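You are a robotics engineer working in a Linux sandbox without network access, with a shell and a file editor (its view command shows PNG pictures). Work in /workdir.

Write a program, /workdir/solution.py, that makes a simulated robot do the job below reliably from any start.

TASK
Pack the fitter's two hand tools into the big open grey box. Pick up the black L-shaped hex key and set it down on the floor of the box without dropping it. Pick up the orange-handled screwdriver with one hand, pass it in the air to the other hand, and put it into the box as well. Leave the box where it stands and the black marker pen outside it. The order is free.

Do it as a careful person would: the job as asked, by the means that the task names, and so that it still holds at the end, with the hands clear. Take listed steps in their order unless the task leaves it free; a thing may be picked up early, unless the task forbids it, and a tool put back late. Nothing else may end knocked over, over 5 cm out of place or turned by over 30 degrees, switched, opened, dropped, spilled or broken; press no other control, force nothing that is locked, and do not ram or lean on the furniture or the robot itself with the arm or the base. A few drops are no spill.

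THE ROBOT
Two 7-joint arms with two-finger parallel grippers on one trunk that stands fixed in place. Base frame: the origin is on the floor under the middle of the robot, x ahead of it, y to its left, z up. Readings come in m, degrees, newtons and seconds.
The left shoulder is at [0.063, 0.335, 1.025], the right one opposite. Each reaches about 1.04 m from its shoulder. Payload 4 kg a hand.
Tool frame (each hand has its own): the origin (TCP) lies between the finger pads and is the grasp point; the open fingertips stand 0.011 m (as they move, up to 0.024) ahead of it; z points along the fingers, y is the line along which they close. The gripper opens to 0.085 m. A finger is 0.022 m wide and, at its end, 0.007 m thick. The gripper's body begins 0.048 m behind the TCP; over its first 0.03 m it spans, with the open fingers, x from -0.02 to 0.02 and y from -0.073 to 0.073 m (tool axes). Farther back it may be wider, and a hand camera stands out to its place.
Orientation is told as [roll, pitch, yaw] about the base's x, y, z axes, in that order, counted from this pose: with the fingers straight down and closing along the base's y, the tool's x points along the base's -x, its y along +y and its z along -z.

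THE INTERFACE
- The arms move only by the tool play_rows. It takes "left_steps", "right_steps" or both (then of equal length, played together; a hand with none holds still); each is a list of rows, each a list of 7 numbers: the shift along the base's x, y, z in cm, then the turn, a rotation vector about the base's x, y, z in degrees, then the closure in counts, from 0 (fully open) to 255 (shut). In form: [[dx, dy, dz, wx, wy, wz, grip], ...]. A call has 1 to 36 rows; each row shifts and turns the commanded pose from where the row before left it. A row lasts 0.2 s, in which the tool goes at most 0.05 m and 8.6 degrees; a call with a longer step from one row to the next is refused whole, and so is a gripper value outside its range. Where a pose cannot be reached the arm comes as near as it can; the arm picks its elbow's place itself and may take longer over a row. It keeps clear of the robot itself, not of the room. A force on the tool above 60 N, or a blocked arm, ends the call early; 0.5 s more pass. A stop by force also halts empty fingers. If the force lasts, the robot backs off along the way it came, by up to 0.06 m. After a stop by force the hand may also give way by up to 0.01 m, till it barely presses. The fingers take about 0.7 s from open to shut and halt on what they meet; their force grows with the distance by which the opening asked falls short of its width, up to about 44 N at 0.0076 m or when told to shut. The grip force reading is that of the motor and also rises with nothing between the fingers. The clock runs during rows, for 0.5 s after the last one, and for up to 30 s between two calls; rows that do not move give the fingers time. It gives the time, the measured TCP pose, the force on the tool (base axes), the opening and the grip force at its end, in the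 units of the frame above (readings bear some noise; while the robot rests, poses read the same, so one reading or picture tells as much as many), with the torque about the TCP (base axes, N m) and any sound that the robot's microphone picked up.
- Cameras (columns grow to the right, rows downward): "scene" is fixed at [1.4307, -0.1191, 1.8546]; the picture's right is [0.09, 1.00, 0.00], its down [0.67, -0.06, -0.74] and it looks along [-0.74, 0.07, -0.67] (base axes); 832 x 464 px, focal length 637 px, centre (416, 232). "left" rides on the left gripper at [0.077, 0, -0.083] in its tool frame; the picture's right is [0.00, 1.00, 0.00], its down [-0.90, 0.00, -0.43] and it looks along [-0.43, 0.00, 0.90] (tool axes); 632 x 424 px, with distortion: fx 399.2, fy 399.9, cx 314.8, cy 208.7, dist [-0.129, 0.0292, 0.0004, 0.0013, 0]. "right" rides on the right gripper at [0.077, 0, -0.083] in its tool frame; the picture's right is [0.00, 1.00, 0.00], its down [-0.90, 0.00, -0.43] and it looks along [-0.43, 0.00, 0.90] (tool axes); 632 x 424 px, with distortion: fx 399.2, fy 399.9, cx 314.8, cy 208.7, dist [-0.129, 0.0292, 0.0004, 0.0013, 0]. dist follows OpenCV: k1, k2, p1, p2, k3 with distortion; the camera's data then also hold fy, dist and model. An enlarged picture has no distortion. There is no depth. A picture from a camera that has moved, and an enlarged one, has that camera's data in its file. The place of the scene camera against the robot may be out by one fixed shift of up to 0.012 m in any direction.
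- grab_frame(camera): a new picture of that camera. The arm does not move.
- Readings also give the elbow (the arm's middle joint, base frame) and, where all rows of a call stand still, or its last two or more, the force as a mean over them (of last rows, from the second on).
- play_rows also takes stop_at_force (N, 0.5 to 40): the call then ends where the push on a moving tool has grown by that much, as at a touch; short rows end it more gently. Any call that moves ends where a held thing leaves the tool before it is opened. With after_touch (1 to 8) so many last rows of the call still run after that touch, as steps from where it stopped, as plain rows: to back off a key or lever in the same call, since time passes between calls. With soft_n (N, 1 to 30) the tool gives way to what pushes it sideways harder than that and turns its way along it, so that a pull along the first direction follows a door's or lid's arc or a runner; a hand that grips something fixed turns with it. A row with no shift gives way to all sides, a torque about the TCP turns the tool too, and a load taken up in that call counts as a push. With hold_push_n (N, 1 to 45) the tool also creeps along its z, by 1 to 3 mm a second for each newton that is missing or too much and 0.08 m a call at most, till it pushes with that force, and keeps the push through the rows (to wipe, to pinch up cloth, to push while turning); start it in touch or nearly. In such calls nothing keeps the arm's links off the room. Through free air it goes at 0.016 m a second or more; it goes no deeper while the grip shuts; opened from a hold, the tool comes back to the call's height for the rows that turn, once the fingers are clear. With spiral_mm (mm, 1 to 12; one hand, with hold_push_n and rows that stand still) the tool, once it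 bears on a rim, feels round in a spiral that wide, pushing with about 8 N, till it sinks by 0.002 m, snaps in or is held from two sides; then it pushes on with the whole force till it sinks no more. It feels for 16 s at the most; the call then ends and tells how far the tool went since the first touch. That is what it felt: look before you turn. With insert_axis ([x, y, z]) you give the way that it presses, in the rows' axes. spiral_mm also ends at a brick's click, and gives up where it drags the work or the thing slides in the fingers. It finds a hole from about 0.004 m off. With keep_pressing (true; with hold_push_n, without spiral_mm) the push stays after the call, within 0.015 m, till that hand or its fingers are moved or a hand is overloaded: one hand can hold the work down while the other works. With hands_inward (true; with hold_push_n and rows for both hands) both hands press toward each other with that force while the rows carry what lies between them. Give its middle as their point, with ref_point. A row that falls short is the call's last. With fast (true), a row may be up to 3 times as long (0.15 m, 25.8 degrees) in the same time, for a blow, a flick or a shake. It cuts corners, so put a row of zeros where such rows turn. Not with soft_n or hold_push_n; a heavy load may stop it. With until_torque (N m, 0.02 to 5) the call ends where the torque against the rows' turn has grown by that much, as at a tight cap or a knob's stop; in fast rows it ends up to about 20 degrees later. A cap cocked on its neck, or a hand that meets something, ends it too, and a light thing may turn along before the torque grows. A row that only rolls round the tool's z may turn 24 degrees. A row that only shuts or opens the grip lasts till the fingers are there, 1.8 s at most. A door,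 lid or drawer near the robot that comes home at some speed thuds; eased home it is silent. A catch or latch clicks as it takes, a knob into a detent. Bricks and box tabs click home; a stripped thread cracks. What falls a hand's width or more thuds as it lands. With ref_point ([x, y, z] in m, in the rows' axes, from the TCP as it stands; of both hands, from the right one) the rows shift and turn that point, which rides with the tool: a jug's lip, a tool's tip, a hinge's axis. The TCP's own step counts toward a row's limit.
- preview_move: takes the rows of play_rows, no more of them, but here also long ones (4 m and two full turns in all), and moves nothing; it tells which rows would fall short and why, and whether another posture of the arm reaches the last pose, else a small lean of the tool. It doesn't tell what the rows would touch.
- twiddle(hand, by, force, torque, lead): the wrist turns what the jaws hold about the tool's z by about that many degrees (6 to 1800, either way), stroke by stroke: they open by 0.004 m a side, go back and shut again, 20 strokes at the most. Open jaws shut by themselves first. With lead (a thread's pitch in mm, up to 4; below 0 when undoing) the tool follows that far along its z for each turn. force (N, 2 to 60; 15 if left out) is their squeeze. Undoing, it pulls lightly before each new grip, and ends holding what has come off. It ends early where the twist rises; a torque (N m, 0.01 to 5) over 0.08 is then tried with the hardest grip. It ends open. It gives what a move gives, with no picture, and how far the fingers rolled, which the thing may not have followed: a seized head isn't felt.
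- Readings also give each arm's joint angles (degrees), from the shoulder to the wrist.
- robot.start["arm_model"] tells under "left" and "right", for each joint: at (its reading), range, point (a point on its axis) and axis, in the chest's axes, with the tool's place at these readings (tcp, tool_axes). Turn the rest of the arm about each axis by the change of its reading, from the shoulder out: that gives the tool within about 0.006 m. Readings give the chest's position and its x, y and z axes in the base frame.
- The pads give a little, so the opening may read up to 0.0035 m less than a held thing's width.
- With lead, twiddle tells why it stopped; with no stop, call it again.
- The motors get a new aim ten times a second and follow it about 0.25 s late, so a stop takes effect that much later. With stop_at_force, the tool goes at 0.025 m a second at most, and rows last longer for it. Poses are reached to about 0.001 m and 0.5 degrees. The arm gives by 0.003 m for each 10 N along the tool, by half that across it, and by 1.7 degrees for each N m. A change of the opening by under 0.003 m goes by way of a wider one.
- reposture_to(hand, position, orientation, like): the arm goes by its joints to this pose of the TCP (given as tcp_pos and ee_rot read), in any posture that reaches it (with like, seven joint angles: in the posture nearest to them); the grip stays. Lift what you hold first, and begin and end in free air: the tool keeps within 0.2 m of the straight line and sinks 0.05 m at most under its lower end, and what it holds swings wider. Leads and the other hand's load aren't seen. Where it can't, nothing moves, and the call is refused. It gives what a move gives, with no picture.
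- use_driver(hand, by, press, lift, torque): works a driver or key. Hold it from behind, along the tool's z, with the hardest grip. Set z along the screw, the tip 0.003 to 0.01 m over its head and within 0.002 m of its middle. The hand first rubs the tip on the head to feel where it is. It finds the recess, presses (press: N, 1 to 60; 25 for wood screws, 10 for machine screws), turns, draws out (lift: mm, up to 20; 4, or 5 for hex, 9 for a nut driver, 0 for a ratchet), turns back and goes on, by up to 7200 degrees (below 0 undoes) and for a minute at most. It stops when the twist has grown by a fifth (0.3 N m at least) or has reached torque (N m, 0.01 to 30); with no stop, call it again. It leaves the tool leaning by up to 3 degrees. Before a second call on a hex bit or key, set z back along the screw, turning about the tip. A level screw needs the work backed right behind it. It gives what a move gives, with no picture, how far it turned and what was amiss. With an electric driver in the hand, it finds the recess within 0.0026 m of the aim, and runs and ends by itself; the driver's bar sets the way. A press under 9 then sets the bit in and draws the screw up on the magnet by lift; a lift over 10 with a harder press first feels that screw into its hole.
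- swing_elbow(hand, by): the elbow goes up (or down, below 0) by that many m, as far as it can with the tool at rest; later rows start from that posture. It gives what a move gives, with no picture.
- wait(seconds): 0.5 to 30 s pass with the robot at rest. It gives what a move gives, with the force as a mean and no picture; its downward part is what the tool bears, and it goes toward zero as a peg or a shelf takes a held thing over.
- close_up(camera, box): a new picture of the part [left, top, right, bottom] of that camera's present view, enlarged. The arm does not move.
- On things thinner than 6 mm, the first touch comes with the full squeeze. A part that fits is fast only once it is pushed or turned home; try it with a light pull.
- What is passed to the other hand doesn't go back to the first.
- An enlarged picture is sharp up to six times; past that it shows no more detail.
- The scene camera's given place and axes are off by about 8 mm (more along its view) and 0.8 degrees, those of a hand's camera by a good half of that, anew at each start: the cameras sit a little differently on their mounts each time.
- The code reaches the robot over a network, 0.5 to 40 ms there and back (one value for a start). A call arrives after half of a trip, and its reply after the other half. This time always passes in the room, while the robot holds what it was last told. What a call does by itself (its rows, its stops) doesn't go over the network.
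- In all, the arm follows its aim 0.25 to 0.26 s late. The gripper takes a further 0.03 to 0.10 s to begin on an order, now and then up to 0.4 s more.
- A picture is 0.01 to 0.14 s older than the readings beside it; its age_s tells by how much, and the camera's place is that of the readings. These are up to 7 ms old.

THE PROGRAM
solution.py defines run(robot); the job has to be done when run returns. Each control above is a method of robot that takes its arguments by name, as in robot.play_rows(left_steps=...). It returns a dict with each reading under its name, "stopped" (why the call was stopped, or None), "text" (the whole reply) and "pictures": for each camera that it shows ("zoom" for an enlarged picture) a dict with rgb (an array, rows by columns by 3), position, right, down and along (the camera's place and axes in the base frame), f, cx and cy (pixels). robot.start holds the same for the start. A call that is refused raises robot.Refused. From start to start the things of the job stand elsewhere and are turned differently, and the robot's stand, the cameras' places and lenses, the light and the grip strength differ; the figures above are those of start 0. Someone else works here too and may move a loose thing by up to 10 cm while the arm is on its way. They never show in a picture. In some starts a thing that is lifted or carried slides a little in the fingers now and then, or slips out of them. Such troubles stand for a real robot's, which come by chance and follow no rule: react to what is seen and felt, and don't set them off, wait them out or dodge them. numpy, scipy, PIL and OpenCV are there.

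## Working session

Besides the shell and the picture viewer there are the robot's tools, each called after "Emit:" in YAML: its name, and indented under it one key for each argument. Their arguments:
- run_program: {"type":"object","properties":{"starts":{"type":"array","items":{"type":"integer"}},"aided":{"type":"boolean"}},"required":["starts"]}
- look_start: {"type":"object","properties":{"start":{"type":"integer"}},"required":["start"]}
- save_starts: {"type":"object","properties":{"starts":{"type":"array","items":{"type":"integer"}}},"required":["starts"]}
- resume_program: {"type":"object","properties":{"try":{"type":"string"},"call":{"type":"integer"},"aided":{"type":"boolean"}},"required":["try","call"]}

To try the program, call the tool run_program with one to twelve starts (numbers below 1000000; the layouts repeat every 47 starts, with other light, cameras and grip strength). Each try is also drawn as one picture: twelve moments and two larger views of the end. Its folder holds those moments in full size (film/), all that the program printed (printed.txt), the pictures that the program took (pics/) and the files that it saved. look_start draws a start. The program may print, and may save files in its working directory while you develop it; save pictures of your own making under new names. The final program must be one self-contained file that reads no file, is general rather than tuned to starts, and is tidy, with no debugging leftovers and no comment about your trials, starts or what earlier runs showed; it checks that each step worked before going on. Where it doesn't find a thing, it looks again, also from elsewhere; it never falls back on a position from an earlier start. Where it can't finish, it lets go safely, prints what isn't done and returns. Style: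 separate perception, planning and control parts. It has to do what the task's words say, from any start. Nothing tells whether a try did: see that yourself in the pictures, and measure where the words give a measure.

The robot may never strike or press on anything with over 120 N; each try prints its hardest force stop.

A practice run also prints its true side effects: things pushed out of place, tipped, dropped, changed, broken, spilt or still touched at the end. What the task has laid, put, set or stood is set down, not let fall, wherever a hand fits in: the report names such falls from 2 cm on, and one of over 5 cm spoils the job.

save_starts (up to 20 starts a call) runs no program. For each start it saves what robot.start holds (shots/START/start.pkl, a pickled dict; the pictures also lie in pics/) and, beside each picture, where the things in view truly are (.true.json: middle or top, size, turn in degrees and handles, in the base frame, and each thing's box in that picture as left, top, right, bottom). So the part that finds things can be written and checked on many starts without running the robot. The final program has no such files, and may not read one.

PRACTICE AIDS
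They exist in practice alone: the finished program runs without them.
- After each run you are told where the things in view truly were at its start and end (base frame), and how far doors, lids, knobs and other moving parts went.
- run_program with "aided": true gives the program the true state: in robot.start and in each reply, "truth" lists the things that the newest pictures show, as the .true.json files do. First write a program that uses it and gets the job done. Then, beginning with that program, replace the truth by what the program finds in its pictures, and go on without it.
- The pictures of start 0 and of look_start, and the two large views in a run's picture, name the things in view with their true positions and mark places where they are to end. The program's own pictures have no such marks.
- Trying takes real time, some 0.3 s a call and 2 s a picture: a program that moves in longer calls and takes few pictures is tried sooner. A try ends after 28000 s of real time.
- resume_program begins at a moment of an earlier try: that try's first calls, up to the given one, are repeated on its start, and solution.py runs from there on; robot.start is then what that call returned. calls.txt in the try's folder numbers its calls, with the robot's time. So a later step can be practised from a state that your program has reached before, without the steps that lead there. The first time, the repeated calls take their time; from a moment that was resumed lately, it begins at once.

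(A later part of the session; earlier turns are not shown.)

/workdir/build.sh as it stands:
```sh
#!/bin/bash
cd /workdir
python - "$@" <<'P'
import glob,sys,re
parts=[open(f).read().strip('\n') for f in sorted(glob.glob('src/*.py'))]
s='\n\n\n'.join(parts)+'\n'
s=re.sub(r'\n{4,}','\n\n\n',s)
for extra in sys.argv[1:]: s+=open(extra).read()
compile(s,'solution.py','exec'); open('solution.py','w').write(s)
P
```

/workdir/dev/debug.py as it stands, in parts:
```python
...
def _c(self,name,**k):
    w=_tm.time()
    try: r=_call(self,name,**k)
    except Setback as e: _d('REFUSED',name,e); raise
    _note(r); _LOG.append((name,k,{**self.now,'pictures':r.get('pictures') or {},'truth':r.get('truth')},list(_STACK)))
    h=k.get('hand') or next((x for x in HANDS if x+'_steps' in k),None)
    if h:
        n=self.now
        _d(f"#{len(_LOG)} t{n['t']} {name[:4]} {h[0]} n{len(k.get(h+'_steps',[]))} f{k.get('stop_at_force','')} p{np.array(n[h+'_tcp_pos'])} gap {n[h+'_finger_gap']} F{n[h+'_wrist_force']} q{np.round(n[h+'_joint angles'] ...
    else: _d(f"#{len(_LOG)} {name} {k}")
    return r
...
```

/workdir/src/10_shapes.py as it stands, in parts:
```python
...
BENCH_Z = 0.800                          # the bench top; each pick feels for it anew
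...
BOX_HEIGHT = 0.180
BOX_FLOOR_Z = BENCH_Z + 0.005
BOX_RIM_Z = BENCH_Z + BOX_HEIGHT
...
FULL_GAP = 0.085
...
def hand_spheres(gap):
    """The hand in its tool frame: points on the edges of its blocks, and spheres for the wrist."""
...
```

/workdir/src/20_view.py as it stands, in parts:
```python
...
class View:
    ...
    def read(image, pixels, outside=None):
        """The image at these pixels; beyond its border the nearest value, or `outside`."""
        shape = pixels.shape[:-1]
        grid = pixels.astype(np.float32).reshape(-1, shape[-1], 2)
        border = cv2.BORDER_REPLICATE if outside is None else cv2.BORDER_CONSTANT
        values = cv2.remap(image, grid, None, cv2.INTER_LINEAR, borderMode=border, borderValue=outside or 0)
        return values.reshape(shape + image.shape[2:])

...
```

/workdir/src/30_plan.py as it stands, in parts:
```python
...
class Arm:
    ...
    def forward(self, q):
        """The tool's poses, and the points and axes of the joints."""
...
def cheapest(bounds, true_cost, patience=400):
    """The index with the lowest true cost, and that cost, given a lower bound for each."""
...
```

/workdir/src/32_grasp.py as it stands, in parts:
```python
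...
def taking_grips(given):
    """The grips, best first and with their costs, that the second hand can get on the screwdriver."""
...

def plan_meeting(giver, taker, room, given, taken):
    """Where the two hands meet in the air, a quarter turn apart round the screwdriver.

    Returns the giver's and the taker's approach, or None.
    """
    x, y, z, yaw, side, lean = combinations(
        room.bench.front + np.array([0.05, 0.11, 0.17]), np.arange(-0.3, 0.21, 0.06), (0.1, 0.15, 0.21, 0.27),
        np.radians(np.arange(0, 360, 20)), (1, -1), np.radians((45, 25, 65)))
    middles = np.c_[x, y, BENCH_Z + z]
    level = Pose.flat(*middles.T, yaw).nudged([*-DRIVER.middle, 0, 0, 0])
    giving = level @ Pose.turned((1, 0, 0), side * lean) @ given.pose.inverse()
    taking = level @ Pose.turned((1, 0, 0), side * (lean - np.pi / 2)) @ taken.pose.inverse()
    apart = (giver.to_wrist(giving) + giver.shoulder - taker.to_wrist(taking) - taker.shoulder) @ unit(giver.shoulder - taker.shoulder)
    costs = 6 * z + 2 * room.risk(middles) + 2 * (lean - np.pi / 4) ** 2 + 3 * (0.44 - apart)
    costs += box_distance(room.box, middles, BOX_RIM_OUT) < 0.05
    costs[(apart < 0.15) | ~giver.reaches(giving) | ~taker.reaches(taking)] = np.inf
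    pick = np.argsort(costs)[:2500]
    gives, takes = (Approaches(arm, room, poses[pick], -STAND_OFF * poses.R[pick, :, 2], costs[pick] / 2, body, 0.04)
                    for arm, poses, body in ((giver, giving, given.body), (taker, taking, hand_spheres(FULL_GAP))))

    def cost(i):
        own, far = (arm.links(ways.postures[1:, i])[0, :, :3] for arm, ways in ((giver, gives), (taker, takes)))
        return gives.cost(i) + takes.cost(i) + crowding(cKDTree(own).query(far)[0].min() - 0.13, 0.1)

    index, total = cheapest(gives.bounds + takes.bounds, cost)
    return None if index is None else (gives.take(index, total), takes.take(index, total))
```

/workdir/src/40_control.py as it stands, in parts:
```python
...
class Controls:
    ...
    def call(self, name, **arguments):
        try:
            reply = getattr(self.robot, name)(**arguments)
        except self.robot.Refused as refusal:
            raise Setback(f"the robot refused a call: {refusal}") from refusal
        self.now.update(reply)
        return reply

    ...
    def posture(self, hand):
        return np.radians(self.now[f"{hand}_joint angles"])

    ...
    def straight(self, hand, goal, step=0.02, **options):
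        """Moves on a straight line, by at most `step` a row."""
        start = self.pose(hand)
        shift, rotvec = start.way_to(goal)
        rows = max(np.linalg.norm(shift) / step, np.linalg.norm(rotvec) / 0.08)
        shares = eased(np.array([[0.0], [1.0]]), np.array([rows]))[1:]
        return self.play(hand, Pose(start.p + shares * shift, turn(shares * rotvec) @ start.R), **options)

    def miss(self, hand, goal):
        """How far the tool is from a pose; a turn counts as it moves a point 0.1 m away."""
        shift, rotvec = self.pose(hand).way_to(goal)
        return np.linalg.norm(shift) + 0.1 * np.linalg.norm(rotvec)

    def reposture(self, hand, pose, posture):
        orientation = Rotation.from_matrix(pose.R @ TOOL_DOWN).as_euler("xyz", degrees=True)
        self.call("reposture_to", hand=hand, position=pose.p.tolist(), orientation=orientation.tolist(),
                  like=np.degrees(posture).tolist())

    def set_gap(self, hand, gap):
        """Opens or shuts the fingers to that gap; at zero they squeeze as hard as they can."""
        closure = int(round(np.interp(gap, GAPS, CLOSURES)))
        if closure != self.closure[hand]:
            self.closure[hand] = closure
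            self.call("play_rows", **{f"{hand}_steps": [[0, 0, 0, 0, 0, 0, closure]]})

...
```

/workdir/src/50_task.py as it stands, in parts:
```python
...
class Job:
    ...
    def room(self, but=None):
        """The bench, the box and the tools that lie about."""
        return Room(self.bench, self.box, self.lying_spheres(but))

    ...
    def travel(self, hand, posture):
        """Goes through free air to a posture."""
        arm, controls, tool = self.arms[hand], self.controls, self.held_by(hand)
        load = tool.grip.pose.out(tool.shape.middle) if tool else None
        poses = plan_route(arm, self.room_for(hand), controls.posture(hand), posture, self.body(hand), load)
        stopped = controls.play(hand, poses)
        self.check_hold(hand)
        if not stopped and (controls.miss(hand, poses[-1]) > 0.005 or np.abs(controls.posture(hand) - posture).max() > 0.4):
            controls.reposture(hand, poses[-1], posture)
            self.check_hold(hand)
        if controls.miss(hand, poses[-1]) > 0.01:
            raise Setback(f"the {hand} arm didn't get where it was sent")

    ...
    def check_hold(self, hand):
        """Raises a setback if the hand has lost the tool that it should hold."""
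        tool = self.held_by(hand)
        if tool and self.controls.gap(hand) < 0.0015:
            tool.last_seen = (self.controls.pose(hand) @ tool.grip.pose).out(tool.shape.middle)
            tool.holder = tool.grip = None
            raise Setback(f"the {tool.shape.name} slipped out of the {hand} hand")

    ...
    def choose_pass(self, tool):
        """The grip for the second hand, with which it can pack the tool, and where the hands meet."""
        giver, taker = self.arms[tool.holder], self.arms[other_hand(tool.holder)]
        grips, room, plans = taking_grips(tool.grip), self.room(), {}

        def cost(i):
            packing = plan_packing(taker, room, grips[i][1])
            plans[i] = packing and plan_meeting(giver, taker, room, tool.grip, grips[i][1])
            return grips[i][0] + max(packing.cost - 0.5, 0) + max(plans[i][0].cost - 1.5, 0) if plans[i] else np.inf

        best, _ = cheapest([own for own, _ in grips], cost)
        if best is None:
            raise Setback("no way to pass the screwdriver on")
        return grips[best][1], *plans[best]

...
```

```bash
cd /workdir; cut -c1-260 runs/007_start0/dbg.txt
```

```text
 > locate_box 
   #1 grab_frame {'camera': 'scene'}
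   > find_box 
   < find_box S([0.7196 0.1598 0.8   ] yaw 0.0 z1 sc 0.71) 2.6s err mm [88.6  9.8  0. ] true yaw 0.0 tilt 0
   #2 t9.2 play l n29 f p[0.6491 0.1701 1.2547] gap 0.0852 F[-0.5, 0.9, 0.0] q[ 31  21  21  51  -2  77 -14]  left joints allow a turn about the tool's z of: [200.0, -170.0]
   #3 grab_frame {'camera': 'left'}
   > calibrate 
   < calibrate [-0.0023  0.0008  0.0144 -0.0006  0.0051  0.007 ] 0.6s 
   > find_box 
   < find_box S([0.6321 0.1523 0.8   ] yaw -0.1 z1 sc 0.85) 1.0s err mm [1.1 2.3 0. ] true yaw 0.0 tilt 0
   #4 t12.5 play l n5 f p[0.5985 0.1526 1.2632] gap 0.0852 F[0.0, -0.1, -0.4] q[ 34  21  20  46   0  89 -17]  left joints allow a turn about the tool's z of: [200.0, -170.0]
   #5 grab_frame {'camera': 'left'}
   > find_box 
   < find_box S([0.6313 0.1519 0.8   ] yaw 179.9 z1 sc 1.00) 1.2s err mm [0.3 1.9 0. ] true yaw 0.0 tilt 0
 > survey 
   #6 t16.2 play l n9 f p[0.4858 0.0994 1.1122] gap 0.0852 F[-0.1, -0.2, 0.7] q[ 52   8  16  91  14  61 -41]  left joints allow a turn about the tool's z of: [220.0, -140.0]
   #7 grab_frame {'camera': 'left'}
   > rest left
     #8 t20.0 play l n16 f p[0.4206 0.5002 1.1193] gap 0.0852 F[-0.4, -0.1, -0.1] q[ 2 12 36 81 -7 89 34]  left joints allow a turn about the tool's z of: [150.0, -250.0]
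     #9 t22.4 repo l n0 f p[0.4204 0.5001 1.1201] gap 0.0852 F[-0.9, -0.2, -0.4] q[-24  12   2  80   0  89  26] 
   #10 t28.8 play r n29 f p[ 0.446  -0.0999  1.1113] gap 0.0853 F[-0.7, -0.7, -0.9] q[ 41   4  -1  96  19  62 -49]  right joints allow a turn about the tool's z of: [130.0, -220.0]
   #11 grab_frame {'camera': 'right'}
   #12 t31.9 play r n12 f p[ 0.4462 -0.4     1.1126] gap 0.0853 F[0.1, -0.5, 0.5] q[ 18  -8  29 106  -1  56  12]  right joints allow a turn about the tool's z of: [190.0, -230.0]
   #13 t34.0 repo r n0 f p[ 0.4461 -0.3999  1.1121] gap 0.0853 F[-0.8, 0.5, -1.2] q[-11  -7   4 106  -7  56  18] 
   #14 grab_frame {'camera': 'right'}
   #15 t36.9 play r n10 f p[ 0.6864 -0.4003  1.112 ] gap 0.0853 F[-1.0, -0.5, 0.1] q[-8 26  0 66 -4 63  9]  right joints allow a turn about the tool's z of: [200.0, -190.0]
   #16 grab_frame {'camera': 'right'}
   #17 t39.9 play r n12 f p[ 0.6857 -0.1197  1.112 ] gap 0.0853 F[-0.5, -0.1, 0.4] q[ 25  32   3  57   9  68 -24]  right joints allow a turn about the tool's z of: [170.0, -220.0]
   #18 grab_frame {'camera': 'right'}
   #19 t42.3 play r n9 f p[ 0.5465 -0.2501  1.1115] gap 0.0853 F[-0.6, -0.5, -0.8] q[ 14   7   2  92   6  56 -14]  right joints allow a turn about the tool's z of: [160.0, -190.0]
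   #20 grab_frame {'camera': 'right'}
   > calibrate 
   < calibrate [ 0.0004 -0.     -0.0009  0.0001  0.0008  0.0004] 0.8s 
   > find_key 
   < find_key S([ 0.5832 -0.0886  0.8025] yaw -20.6 z-1 sc 0.92) 0.8s err mm [-0.4  3.2  0.5] true yaw 160.0 tilt 0
   > find_key 
   < find_key S([ 0.5825 -0.0948  0.8025] yaw -20.3 z-1 sc 0.93) 0.7s err mm [-1.  -2.8  0.5] true yaw 160.0 tilt 0
   > find_key 
   < find_key S([ 0.5817 -0.0968  0.8025] yaw -20.3 z-1 sc 0.92) 0.9s err mm [-1.8 -4.8  0.5] true yaw 160.0 tilt 0
   > find_key 
   > find_key 
   < find_key S([ 0.5825 -0.0946  0.8025] yaw -20.3 z-1 sc 0.94) 0.7s err mm [-0.9 -2.7  0.5] true yaw 160.0 tilt 0
   > find_key 
   < find_key S([ 0.5828 -0.0953  0.8025] yaw -20.3 z-1 sc 0.93) 0.8s err mm [-0.7 -3.4  0.5] true yaw 160.0 tilt 0
   > find_driver 
   > find_driver 
   < find_driver S([ 0.55   -0.2856  0.8155] yaw -33.9 z1 sc 0.85) 0.9s err mm [ 0.  -2.6  0.5] true yaw -34.0 tilt 0
   > find_driver 
   < find_driver S([ 0.5481 -0.2872  0.8155] yaw -36.0 z1 sc 0.82) 1.0s err mm [-1.9 -4.2  0.5] true yaw -34.0 tilt 0
   > find_driver 
   > find_driver 
   > find_driver 
   < find_driver S([ 0.5493 -0.2856  0.8155] yaw -34.3 z1 sc 0.87) 0.9s err mm [-0.7 -2.6  0.5] true yaw -34.0 tilt 0
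 > pick hex key
   > choose_pick hex key
   < choose_pick A(left c0.18 [ 0.6164 -0.1071  0.8262] lean 12 q[ 40  50   0  53   5  66 -22]) (0.036, 0, 0) 0.9s 
   > rest right
     #21 t59.2 play r n12 f p[ 0.4194 -0.4999  1.1208] gap 0.0853 F[0.0, -0.6, 0.0] q[-14  11  16  80  -3  89  29]  right joints allow a turn about the tool's z of: [210.0, -150.0]
   #22 t65.5 play l n26 f p[ 0.5966 -0.0991  0.9231] gap 0.0852 F[0.4, 0.4, -0.1] q[ 37  50  -8  54  11  66 -25]  left joints allow a turn about the tool's z of: [220.0, -170.0]
   #23 grab_frame {'camera': 'left'}
   > find_key 
   < find_key S([ 0.5834 -0.0916  0.8025] yaw -20.4 z-1 sc 0.92) 0.5s err mm [-0.1  0.2  0.5] true yaw 160.0 tilt 0
   #24 t67.3 play l n1 f p[ 0.5965 -0.0997  0.9238] gap 0.02 F[-0.7, -0.2, 1.2] q[ 37  50  -8  54  11  66 -25]  left joints allow a turn about the tool's z of: [220.0, -170.0]
   #25 t68.4 play l n3 f p[ 0.5976 -0.0974  0.9246] gap 0.02 F[0.3, 0.1, 0.4] q[ 37  50  -8  54  11  66 -25]  left joints allow a turn about the tool's z of: [220.0, -170.0]
   #26 t72.6 play l n7 f5 p[ 0.6161 -0.1033  0.8339] gap 0.02 F[-0.2, 0.4, -1.0] q[ 36  58  -7  54  12  58 -25]  left joints allow a turn about the tool's z of: [220.0, -170.0]
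   #27 t75.3 play l n12 f3 p[ 0.6166 -0.1042  0.8259] gap 0.02 F[-0.3, -0.3, 0.3] q[ 37  58  -7  55  12  56 -25] stopped in row 11 (left hand): the force on the tool changed by as much as was asked; the commanded pose now lies on the row's line, as far along a
   #28 t76.4 play l n3 f p[ 0.6167 -0.1043  0.8259] gap 0.02 F[0.0, -0.3, 0.2] q[ 37  58  -7  55  12  56 -25]  left joints allow a turn about the tool's z of: [220.0, -180.0]
   #29 t77.7 play l n1 f p[ 0.6167 -0.1043  0.826 ] gap 0.0061 F[0.0, -0.9, 0.8] q[ 37  58  -7  55  12  56 -25]  left joints allow a turn about the tool's z of: [220.0, -180.0]
   #30 t79.0 play l n4 f p[ 0.6174 -0.1043  0.8343] gap 0.0056 F[-0.3, 0.5, -0.7] q[ 37  57  -7  54  12  57 -25]  left joints allow a turn about the tool's z of: [220.0, -170.0]
   #31 t81.5 play l n9 f p[ 0.5992 -0.104   0.9049] gap 0.0056 F[-0.4, 0.2, 0.1] q[ 38  51  -7  54  11  64 -25]  left joints allow a turn about the tool's z of: [220.0, -170.0]
 > put_down hex key
   > rest right
   packing A(left c0.04 [0.6357 0.151  0.8319] lean 12 q[ 12  38   0  56 -11  81  64])
   #32 t85.8 play l n17 f p[0.6352 0.1511 1.0357] gap 0.0056 F[-0.3, -0.3, -1.2] q[  2  40 -23  56   5  80  55]  left joints allow a turn about the tool's z of: [140.0, -250.0]
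   #33 t87.6 repo l n0 f p[0.6358 0.1506 1.0373] gap 0.0056 F[0.2, 0.4, -0.3] q[ 12  38   0  56 -11  81  64] 
   #34 t96.0 play l n12 f5 p[0.6357 0.1516 0.8416] gap 0.0056 F[0.5, -0.1, 0.4] q[ 11  47  -1  76 -12  52  70]  left joints allow a turn about the tool's z of: [150.0, -280.0]
   #35 t99.2 play l n17 f3 p[0.6359 0.1511 0.831 ] gap 0.0056 F[0.0, 0.9, 0.1] q[ 11  48  -1  76 -12  51  70] stopped in row 14 (left hand): the force on the tool changed by as much as was asked; the commanded pose now lies on the row's line, as far along as t
   #36 t100.4 play l n3 f p[0.636  0.1512 0.8316] gap 0.0056 F[0.4, 0.9, -0.8] q[ 11  47  -1  76 -12  51  70]  left joints allow a turn about the tool's z of: [150.0, -280.0]
   #37 t101.3 play l n1 f p[0.6359 0.1511 0.8316] gap 0.0199 F[-0.5, 0.0, -1.0] q[ 11  47  -1  76 -12  51  70]  left joints allow a turn about the tool's z of: [150.0, -280.0]
   #38 t102.8 play l n5 f p[0.6351 0.1533 0.844 ] gap 0.0199 F[-0.4, 0.0, -0.7] q[ 11  46  -1  76 -12  53  70]  left joints allow a turn about the tool's z of: [150.0, -280.0]
   #39 t106.3 play l n15 f p[0.6352 0.1505 1.0361] gap 0.0199 F[0.0, 0.0, 0.3] q[ 11  38  -1  55 -10  82  64]  left joints allow a turn about the tool's z of: [120.0, -260.0]
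 > pick screwdriver
   > choose_pick screwdriver
   < choose_pick A(right c2.56 [ 0.5361 -0.2766  0.822 ] lean 0 q[  6  30   0  91   0  60 139]) (-0.016, 0, 0) 1.9s 
   > rest left
     #40 t112.0 play l n16 f p[0.4191 0.5    1.1195] gap 0.0199 F[0.0, 0.5, -0.7] q[-18  11  10  80  -2  89  88]  left joints allow a turn about the tool's z of: [90.0, -310.0]
   #41 t117.4 play r n24 f p[ 0.5355 -0.2765  0.922 ] gap 0.0853 F[0.2, -0.6, 0.5] q[ -7  31 -20  90  12  60 130]  right joints allow a turn about the tool's z of: [360.0, -90.0]
   #42 grab_frame {'camera': 'right'}
   > find_driver 
   < find_driver S([ 0.551  -0.2835  0.8155] yaw -34.8 z1 sc 0.85) 1.1s err mm [ 1.  -0.5  0.5] true yaw -34.0 tilt 0
   #43 t119.7 play r n1 f p[ 0.5356 -0.2767  0.9224] gap 0.0443 F[-0.4, 0.2, -0.2] q[ -7  31 -20  90  12  60 130]  right joints allow a turn about the tool's z of: [360.0, -90.0]
   #44 t120.8 play r n3 f p[ 0.5382 -0.2748  0.9223] gap 0.0443 F[0.2, -0.3, 1.0] q[ -6  32 -20  90  12  61 129]  right joints allow a turn about the tool's z of: [360.0, -90.0]
   #45 t125.2 play r n7 f5 p[ 0.5372 -0.2746  0.8285] gap 0.0443 F[0.6, -0.8, 0.2] q[ -4  39 -16  96  14  47 126]  right joints allow a turn about the tool's z of: [360.0, -90.0]
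   #46 t127.5 play r n11 f3 p[ 0.5378 -0.2737  0.8217] gap 0.0443 F[-0.7, -0.2, -0.7] q[ -3  40 -16  97  14  46 126] stopped in row 9 (right hand): the force on the tool changed by as much as was asked; the commanded pose now lies on the row's line, as far alo
   #47 t128.8 play r n4 f p[ 0.5382 -0.2748  0.8245] gap 0.0443 F[-0.3, -0.2, -0.8] q[ -4  39 -16  97  14  46 127]  right joints allow a turn about the tool's z of: [360.0, -90.0]
   #48 t130.0 play r n1 f p[ 0.5381 -0.2745  0.8246] gap 0.0271 F[-1.8, -0.3, 0.8] q[ -4  39 -16  97  14  46 127]  right joints allow a turn about the tool's z of: [360.0, -90.0]
   #49 t131.3 play r n4 f p[ 0.5382 -0.2745  0.833 ] gap 0.0271 F[0.2, 0.3, -1.3] q[ -4  39 -17  96  14  47 127]  right joints allow a turn about the tool's z of: [360.0, -90.0]
   #50 t133.4 play r n8 f p[ 0.5382 -0.2744  0.903 ] gap 0.0271 F[-0.5, -0.5, -1.2] q[ -6  33 -19  92  12  58 129]  right joints allow a turn about the tool's z of: [360.0, -90.0]
 > pass_on screwdriver
   > choose_pass screwdriver
   < choose_pass G((-0.069, 0, 0) [0.069  0.     0.0085] ax [1. 0. 0.]) A(right c0.69 [ 0.5446 -0.3129  0.9065] lean 45 q[ -34   30    0   97  -46   73 -144]) A(left c0.69 [ 0.4991 -0.283   0.906 ] lean 45 q[ 32  53   0  53 -47  70   3]) 4.8s 
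   #51 t146.4 play r n36 f p[ 0.5077 -0.2855  0.9179] gap 0.0271 F[-0.7, -0.1, -0.5] q[  2  33  26  99 -47  72 -48]  right joints allow a turn about the tool's z of: [140.0, -320.0]
   #52 t150.3 play r n17 f p[ 0.5447 -0.3131  0.9056] gap 0.0271 F[-0.7, 0.7, -1.1] q[   0   40   38  105  -70   79 -127]  right joints allow a turn about the tool's z of: [50.0, -360.0]
   #53 t152.7 repo r n0 f p[ 0.5444 -0.3131  0.9067] gap 0.0271 F[-0.8, -1.3, -1.4] q[ -24   36    1  104  -55   61 -138] 
   #54 t154.0 play l n1 f p[0.42   0.4998 1.1201] gap 0.0852 F[-0.4, -0.2, 0.2] q[-18  11  10  80  -2  89  88]  left joints allow a turn about the tool's z of: [90.0, -270.0]
   #55 t160.1 play l n27 f p[ 0.5241 -0.2162  0.9769] gap 0.0852 F[0.1, 0.4, -0.2] q[ 30  53  -6  53 -42  69   1]  left joints allow a turn about the tool's z of: [210.0, -180.0]
   #56 grab_frame {'camera': 'right'}
   #57 grab_frame {'camera': 'left'}
   fit_driver from [ 0.5617 -0.3124  0.8998] [ 0.9397 -0.342   0.    ] to S([ 0.561  -0.3095  0.8974] yaw -17.7 z1 sc 0.76) [ 0.9518 -0.3041 -0.0397] err mm [ 0.   2.5 -2.6] true yaw -20.0 tilt 46
   #58 t161.9 play l n1 f p[ 0.5239 -0.2162  0.9766] gap 0.0526 F[-0.1, -0.6, -0.1] q[ 30  53  -6  53 -42  68   1]  left joints allow a turn about the tool's z of: [210.0, -180.0]
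   #59 t163.0 play l n3 f p[ 0.5214 -0.2166  0.977 ] gap 0.0526 F[-0.4, 0.8, -0.1] q[ 30  53  -6  54 -42  68  -2]  left joints allow a turn about the tool's z of: [210.0, -180.0]
   #60 t167.7 play l n7 f5 p[ 0.4969 -0.2836  0.9054] gap 0.0526 F[0.0, -0.6, 0.3] q[ 36  60  -5  52 -45  61  -2]  left joints allow a turn about the tool's z of: [210.0, -180.0]
   #61 t168.8 play l n1 f p[ 0.4971 -0.2834  0.9056] gap 0.0294 F[-0.1, 0.9, -0.5] q[ 36  60  -5  52 -45  61  -2]  left joints allow a turn about the tool's z of: [210.0, -180.0]
   #62 t169.7 play r n1 f p[ 0.5444 -0.3131  0.9064] gap 0.0443 F[0.0, -1.2, -0.2] q[ -24   36    1  104  -55   61 -138]  right joints allow a turn about the tool's z of: [40.0, -360.0]
   #63 t172.4 play r n11 f p[ 0.5205 -0.38    0.9775] gap 0.0443 F[0.0, 0.3, 0.6] q[ -30   30    5   97  -48   74 -142]  right joints allow a turn about the tool's z of: [40.0, -360.0]
 > put_down screwdriver
   > rest right
     #64 t175.7 play r n13 f p[ 0.4204 -0.4994  1.1199] gap 0.0443 F[0.6, 0.3, -0.4] q[ -20   11    7   80   -1   88 -123]  right joints allow a turn about the tool's z of: [50.0, -310.0]
   packing A(left c0.65 [0.533  0.1754 0.8298] lean 0 q[18 27  0 74  0 80 27])
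   #65 t181.4 play l n22 f p[0.5335 0.1761 1.0357] gap 0.0294 F[0.3, -0.1, -0.6] q[23 26  9 74 -4 80 30]  left joints allow a turn about the tool's z of: [160.0, -250.0]
   #66 t189.7 play l n12 f5 p[0.5336 0.1745 0.8401] gap 0.0294 F[0.1, -0.7, -0.3] q[23 38  7 93 -6 49 32]  left joints allow a turn about the tool's z of: [200.0, -250.0]
   #67 t192.8 play l n18 f3 p[0.5333 0.1759 0.8288] gap 0.0294 F[-0.1, -0.1, 0.4] q[22 39  7 94 -6 48 32] stopped in row 13 (left hand): the force on the tool changed by as much as was asked; the commanded pose now lies on the row's line, as far along as the t
   #68 t194.0 play l n3 f p[0.533  0.1759 0.8295] gap 0.0294 F[-0.5, -0.2, -0.9] q[22 39  7 94 -6 48 33]  left joints allow a turn about the tool's z of: [200.0, -250.0]
   #69 t194.9 play l n1 f p[0.533  0.1759 0.8296] gap 0.044 F[0.5, 0.2, 0.7] q[22 39  7 94 -6 48 33]  left joints allow a turn about the tool's z of: [200.0, -250.0]
   #70 t196.4 play l n5 f p[0.5328 0.1762 0.8408] gap 0.044 F[-0.8, 0.5, 0.0] q[22 38  7 93 -6 49 33]  left joints allow a turn about the tool's z of: [200.0, -250.0]
   #71 t199.9 play l n15 f p[0.5331 0.1748 1.0357] gap 0.044 F[-0.7, 0.2, -0.3] q[22 26  7 74 -3 80 30]  left joints allow a turn about the tool's z of: [160.0, -250.0]
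 > inspect 
   > rest right
   #72 t201.0 play l n1 f p[0.5331 0.1748 1.0354] gap 0.085 F[-0.3, 0.0, 0.0] q[22 26  7 74 -4 80 30]  left joints allow a turn about the tool's z of: [160.0, -250.0]
   #73 t203.9 play l n11 f p[0.5978 0.1519 1.1422] gap 0.085 F[0.2, 0.0, 0.0] q[ 36  18  18  73   4  66 -21]  left joints allow a turn about the tool's z of: [210.0, -200.0]
   #74 grab_frame {'camera': 'left'}
   > find_key 
   < find_key S([0.6265 0.1875 0.8075] yaw -75.6 z-1 sc 1.00) 0.5s err mm [0.6 2.3 1.5] true yaw 104.0 tilt 0
   > find_driver 
   < find_driver S([0.5826 0.128  0.8205] yaw -44.8 z1 sc 0.85) 1.0s err mm [3.6 5.  4.5] true yaw -49.0 tilt 101
 > rest left
   #75 t209.1 play l n15 f p[0.4192 0.4992 1.1198] gap 0.085 F[-0.1, 0.7, -0.4] q[-3 12 29 81 -6 89 32]  left joints allow a turn about the tool's z of: [150.0, -250.0]
   #76 t211.1 repo l n0 f p[0.42   0.5001 1.1202] gap 0.085 F[0.4, 0.1, 0.3] q[-24  11   2  80   0  88  26] 
 > rest right
```

View /workdir/runs/007_start0/film.png

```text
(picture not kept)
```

```bash
cd /workdir; python - <<'E'
s=open('/workdir/src/10_shapes.py').read()
s=s.replace("BOX_FLOOR_Z = BENCH_Z + 0.005","BOX_FLOOR_Z = BENCH_Z + 0.004")
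open('/workdir/src/10_shapes.py','w').write(s)
s=open('/workdir/src/50_task.py').read()
old=s[s.index("        if not stopped and (controls.miss(hand, poses[-1])"):s.index("        if controls.miss(hand, poses[-1]) > 0.01:")]
new='''        if not stopped and np.abs(controls.posture(hand) - posture).max() > 0.35:
            controls.raise_elbow(hand, arm.forward(posture[None])[1][0, 3, 2])
            self.check_hold(hand)
        if not stopped and controls.miss(hand, poses[-1]) > 0.005:
            controls.straight(hand, poses[-1])
            self.check_hold(hand)
'''
s=s.replace(old,new)
s=s.replace("plan_meeting(giver, taker, room, tool.grip, grips[i][1])","plan_meeting(giver, taker, room, now, tool.grip, grips[i][1])")
s=s.replace("        grips, room, plans = taking_grips(tool.grip), self.room(), {}\n","        grips, room, now, plans = taking_grips(tool.grip), self.room(), self.controls.posture(tool.holder), {}\n")
open('/workdir/src/50_task.py','w').write(s)
s=open('/workdir/src/40_control.py').read()
old=s[s.index("    def reposture"):s.index("    def set_gap")]
new='''    def raise_elbow(self, hand, height):
        rise = float(height - self.now[f"{hand}_elbow"][2])
        if rise > 0.01:
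            self.call("swing_elbow", hand=hand, by=rise)

'''
s=s.replace(old,new)
open('/workdir/src/40_control.py','w').write(s)
s=open('/workdir/src/32_grasp.py').read()
s=s.replace("def plan_meeting(giver, taker, room, given, taken):","def plan_meeting(giver, taker, room, now, given, taken):")
s=s.replace("""    def cost(i):
        own, far =""","""    travel = 0.25 * np.abs(gives.postures[1] - now).max(axis=1)

    def cost(i):
        own, far =""")
s=s.replace("return gives.cost(i) + takes.cost(i) + crowding","return gives.cost(i) + takes.cost(i) + travel[i] + crowding")
s=s.replace("cheapest(gives.bounds + takes.bounds, cost)","cheapest(gives.bounds + takes.bounds + travel, cost)")
s=s.replace("(taker, taking, hand_spheres(FULL_GAP))))\n\n    travel","(taker, taking, hand_spheres(FULL_GAP))))\n    travel")
open('/workdir/src/32_grasp.py','w').write(s)
s=open('/workdir/dev/debug.py').read()
s=s.replace("r.get('stopped') or '',*[l for l in r['text'].split('\\n') if not l.startswith(('t:','left_','right_','chest'))][:3])",
"(r.get('stopped') or '').replace('the force on the tool changed by as much as was asked','TOUCH')[:150 if 'as was asked' not in (r.get('stopped') or '') else 38],*[l[:200] for l in r['text'].split('\\n') if not l.startswith(('t:','left_','right_','chest','left joints allow','right joints allow','stopped'))][:3])")
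open('/workdir/dev/debug.py','w').write(s)
E
./build.sh dev/debug.py
```

```text
(no output)
```

Emit:
run_program:
  starts: [14,15,16]
  aided: true

```text
start 14: the program ran to its end; ended at 265 s after 82 calls; force stops 0; side effects: hex key on the floor; hex key was dropped, not set down; picture: runs/008_start14/film.png
truly, at the start (base frame, m): hex key middle [0.465, -0.067, 0.802], turned 156.0 degrees; grey tote middle [0.939, 0.25, 0.89], turned 89.0 degrees; cross screwdriver middle [0.572, -0.363, 0.815], turned -131.0 degrees
truly, at the end (base frame, m): hex key middle [0.419, 0.656, 0.002], turned 24.0 degrees; grey tote middle [0.939, 0.25, 0.89], turned 89.0 degrees; cross screwdriver middle [0.572, -0.363, 0.815], turned -131.0 degrees; red tester probe middle [0.722, -0.47, 0.856], slid to 0.0 (shut 0.0, open 0.013)
truly, parts that move: amber charger hood turns from 0 (shut) to 80 (open) degrees: -0 at the start, -0 to -0 on the way, -0 at the end; red charger probe slides from 0 (shut) to 13 (open) mm: 0 at the start, 0 to 0 on the way, 0 at the end; orange charge button slides from 0 (shut) to 3 (open) mm: -0 at the start, -0 to -0 on the way, -0 at the end; red tester probe slides from 0 (shut) to 13 (open) mm: 0 at the start, 0 to 0 on the way, 0 at the end; green test button slides from 0 (shut) to 3 (open) mm: -0 at the start, -0 to -0 on the way, -0 at the end; black charge dial turns from 0 (shut) to 90 (open) degrees: 0 at the start, 0 to 0 on the way, 0 at the end; tester contact pin slides from 0 (shut) to 4 (open) mm: -0 at the start, -0 to -0 on the way, -0 at the end; charger contact pin slides from 0 (shut) to 4 (open) mm: -0 at the start, -0 to -0 on the way, -0 at the end
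Setback: the hex key has been moved.
Setback: the hex key has been moved.
Setback: the left hand missed the hex key.
Setback: the hex key has been moved.
Setback: the hex key has been moved.
Setback: the left hand missed the hex key.
Setback: the hex key has been moved.
Setback: the screwdriver isn't where it was.
Setback: the screwdriver isn't where it was.
Setback: the screwdriver isn't where it was.
Setback: the screwdriver isn't where it was.

start 15: the program ran to its end; ended at 231 s after 73 calls; force stops 0; side effects: none; picture: runs/008_start15/film.png
truly, at the start (base frame, m): hex key middle [0.679, -0.319, 0.802], turned -61.0 degrees; grey tote middle [0.968, 0.081, 0.89], turned 5.0 degrees; cross screwdriver middle [0.578, -0.282, 0.815], turned -97.0 degrees
truly, at the end (base frame, m): hex key middle [0.939, 0.099, 0.806], turned -16.0 degrees; grey tote middle [0.968, 0.081, 0.89], turned 5.0 degrees; cross screwdriver middle [1.019, 0.136, 0.817], turned 5.0 degrees; red tester probe middle [0.772, -0.57, 0.856], slid to 0.0 (shut 0.0, open 0.013)
truly, parts that move: amber charger hood turns from 0 (shut) to 80 (open) degrees: -0 at the start, -0 to -0 on the way, -0 at the end; red charger probe slides from 0 (shut) to 13 (open) mm: 0 at the start, 0 to 0 on the way, 0 at the end; orange charge button slides from 0 (shut) to 3 (open) mm: -0 at the start, -0 to -0 on the way, -0 at the end; red tester probe slides from 0 (shut) to 13 (open) mm: 0 at the start, 0 to 0 on the way, 0 at the end; black charge dial turns from 0 (shut) to 90 (open) degrees: 0 at the start, 0 to 0 on the way, 0 at the end; green test button slides from 0 (shut) to 3 (open) mm: -0 at the start, -0 to -0 on the way, -0 at the end; tester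 contact pin slides from 0 (shut) to 4 (open) mm: -0 at the start, -0 to -0 on the way, -0 at the end; charger contact pin slides from 0 (shut) to 4 (open) mm: -0 at the start, -0 to -0 on the way, -0 at the end

start 16: the program ran to its end; ended at 136 s after 48 calls; force stops 0; side effects: none; picture: runs/008_start16/film.png
truly, at the start (base frame, m): hex key middle [0.696, -0.261, 0.802], turned 68.0 degrees; grey tote middle [0.766, 0.085, 0.89], turned 90.0 degrees; cross screwdriver middle [0.498, -0.308, 0.815], turned -83.0 degrees
truly, at the end (base frame, m): hex key middle [0.696, -0.261, 0.802], turned 68.0 degrees; grey tote middle [0.766, 0.085, 0.89], turned 90.0 degrees; cross screwdriver middle [0.78, 0.098, 0.817], turned -71.0 degrees
truly, parts that move: amber charger hood turns from 0 (shut) to 80 (open) degrees: -0 at the start, -0 to -0 on the way, -0 at the end; red charger probe slides from 0 (shut) to 13 (open) mm: 0 at the start, 0 to 0 on the way, 0 at the end; orange charge button slides from 0 (shut) to 3 (open) mm: -0 at the start, -0 to -0 on the way, -0 at the end; black charge dial turns from 0 (shut) to 90 (open) degrees: 0 at the start, 0 to 0 on the way, 0 at the end; tester contact pin slides from 0 (shut) to 4 (open) mm: -0 at the start, -0 to -0 on the way, -0 at the end; red tester probe slides from 0 (shut) to 13 (open) mm: 0 at the start, 0 to 0 on the way, 0 at the end; charger contact pin slides from 0 (shut) to 4 (open) mm: -0 at the start, -0 to -0 on the way, -0 at the end; green test button slides from 0 (shut) to 3 (open) mm: -0 at the start, -0 to -0 on the way, -0 at the end
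Setback: no way for the fingers to get at the hex key.
Setback: no way for the fingers to get at the hex key.
Setback: no way for the fingers to get at the hex key.
Setback: no way for the fingers to get at the hex key.
Setback: no way for the fingers to get at the hex key.
Setback: no way for the fingers to get at the hex key.
Setback: no way for the fingers to get at the hex key.
Setback: no way for the fingers to get at the hex key.
```

```bash
cd /workdir; ls; ls src dev runs; wc -l src/*.py; cat build.sh; cat dev/debug.py
```

```text
build.sh
dev
pics
runs
shots
solution.py
src
start0
dev:
a.png
b.png
base.py
data.py
debug.py
ex1.py
ex2.py
ex3.py
kin0.py
lib.py
m0.png
m12.png
m18.png
m6.png
map0.pkl
map1.pkl
map10.pkl
map11.pkl
map12.pkl
map13.pkl
map14.pkl
map15.pkl
map16.pkl
map17.pkl
map18.pkl
map19.pkl
map2.pkl
map3.pkl
map4.pkl
map5.pkl
map6.pkl
map7.pkl
map8.pkl
map9.pkl
ml.png
montage.py
mount0.pkl
mount1.pkl
mount10.pkl
mount11.pkl
mount12.pkl
mount13.pkl
mount14.pkl
mount15.pkl
mount16.pkl
mount17.pkl
mount18.pkl
mount19.pkl
mount2.pkl
mount3.pkl
mount4.pkl
mount5.pkl
mount6.pkl
mount7.pkl
mount8.pkl
mount9.pkl
mr.png
o1.txt
t_cal.py
t_far.py
t_find.py
t_fp.py
t_look.py
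t_map.py
t_plan.py
t_seg.py
v1.py
v2.py

runs:
002_start0
003_start0
004_start0
004_start1
004_start2
004_start3
004_start4
004_start5
004_start6
004_start7
004_start8
004_start9
005_start10
005_start11
005_start12
005_start13
005_start14
005_start15
005_start16
005_start17
005_start18
005_start19
006_start0
007_start0
008_start14
008_start15
008_start16

src:
00_head.py
10_shapes.py
12_tools.py
20_view.py
22_find.py
24_map.py
30_plan.py
32_grasp.py
40_control.py
50_task.py
   15 src/00_head.py
  181 src/10_shapes.py
   30 src/12_tools.py
  168 src/20_view.py
  311 src/22_find.py
   62 src/24_map.py
  264 src/30_plan.py
  180 src/32_grasp.py
  107 src/40_control.py
  319 src/50_task.py
 1637 total
#!/bin/bash
cd /workdir
python - "$@" <<'P'
import glob,sys,re
parts=[open(f).read().strip('\n') for f in sorted(glob.glob('src/*.py'))]
s='\n\n\n'.join(parts)+'\n'
s=re.sub(r'\n{4,}','\n\n\n',s)
for extra in sys.argv[1:]: s+=open(extra).read()
compile(s,'solution.py','exec'); open('solution.py','w').write(s)
P


# ======================= development only =======================
import pickle as _pk, time as _tm, traceback as _tb, builtins as _bi
_LOG=[]; _F=open('dbg.txt','w'); _TRUTH={}; _STACK=[]
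np.set_printoptions(precision=4,suppress=True,linewidth=200)
def _d(*a): _bi.print('  '*len(_STACK),*a,file=_F,flush=True)
def print(*a): _bi.print(*a); _d('PRINT',*a)
def _note(r):
    for t in r.get('truth') or []: _TRUTH[t['name']]=t
def _truth(name):
    t=_TRUTH.get(name)
    return t and f"{np.array(t['centre'])} yaw {t.get('yaw')} tilt {t.get('tilt')}"
_call=Controls.call
def _c(self,name,**k):
    w=_tm.time()
    try: r=_call(self,name,**k)
    except Setback as e: _d('REFUSED',name,e); raise
    _note(r); _LOG.append((name,k,{**self.now,'pictures':r.get('pictures') or {},'truth':r.get('truth')},list(_STACK)))
    h=k.get('hand') or next((x for x in HANDS if x+'_steps' in k),None)
    if h:
        n=self.now
        _d(f"#{len(_LOG)} t{n['t']} {name[:4]} {h[0]} n{len(k.get(h+'_steps',[]))} f{k.get('stop_at_force','')} p{np.array(n[h+'_tcp_pos'])} gap {n[h+'_finger_gap']} F{n[h+'_wrist_force']} q{np.round(n[h+'_joint angles']).astype(int)}",(r.get('stopped') or '').replace('the force on the tool changed by as much as was asked','TOUCH')[:150 if 'as was asked' not in (r.get('stopped') or '') else 38],*[l[:200] for l in r['text'].split('\n') if not l.startswith(('t:','left_','right_','chest','left joints allow','right joints allow','stopped'))][:3])
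    else: _d(f"#{len(_LOG)} {name} {k}")
    return r
Controls.call=_c
def _brief(x):
    if isinstance(x,Sighting): return f"S({x.pose.p} yaw {np.degrees(x.pose.yaw):.1f} z{x.pose.R[2,2]:.0f} sc {x.score:.2f})"
    if isinstance(x,Approach): return f"A({x.hand} c{x.cost:.2f} {x.goal.p} lean {np.degrees(np.arccos(min(1,-x.goal.R[2,2]))):.0f} q{np.degrees(x.posture).round().astype(int)})"
    if isinstance(x,(Spot,)): return str(x.point)
    if isinstance(x,Grip): return f"G({x.spot.point} {x.pose.p} ax {x.pose.R[:,0].round(2)})"
    if isinstance(x,Tool): return x.shape.name
    if isinstance(x,(tuple,list)): return ' '.join(map(_brief,x))
    if isinstance(x,(str,np.ndarray)): return str(x)
    return '' if x is not None else '-'
def _wrap(f,name,post=None):
    def g(*a,**k):
        _d('>',name,_brief([x for x in a if isinstance(x,(str,Tool))])); _STACK.append(name); w=_tm.time()
        try: r=f(*a,**k)
        finally: _STACK.pop()
        if r is not None and _brief(r): _d('<',name,_brief(r),f'{_tm.time()-w:.1f}s',post(r) if post else '')
        return r
    return g
def _err(name,conv):
    def post(s):
        t=_TRUTH.get(name)
        if not t: return ''
        return f"err mm {((conv(s.pose)-t['centre'])*1000).round(1)} true yaw {t.get('yaw')} tilt {t.get('tilt')}"
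    return post
for _n in ('locate_box','survey','search','pick','choose_pick','pass_on','choose_pass','put_down','inspect','rest','check_box','measure_grip','let_go'):
    if hasattr(Job,_n): setattr(Job,_n,_wrap(getattr(Job,_n),_n))
find_key=_wrap(find_key,'find_key',_err('hex key',lambda p:p.out(np.array([.0447,.0155,0]))))
find_driver=_wrap(find_driver,'find_driver',_err('cross screwdriver',lambda p:p.p))
find_box=_wrap(find_box,'find_box',_err('grey tote',lambda p:p.p+.09*UP))
calibrate_mount=_wrap(calibrate_mount,'calibrate')
_fd=fit_driver
def fit_driver(v,p,*a,**k):
    r=_fd(v,p,*a,**k)
    if 'find_driver' not in _STACK: _d('fit_driver from',p.p,p.R[:,0],'to',_brief(r),r.pose.R[:,0],_err('cross screwdriver',lambda p:p.p)(r))
    return r
_pp=plan_packing
def plan_packing(*a,**k):
    r=_pp(*a,**k)
    if _STACK[-1]=='put_down': _d('packing',_brief(r))
    return r
_run=run
def run(robot):
    _note(robot.start); _LOG.append(('start',{},robot.start,[])); _LOG.pop()
    try: _run(robot)
    except Exception: print(_tb.format_exc()[-900:])
    finally: _pk.dump((robot.start,_LOG),open('log.pkl','wb'))
```

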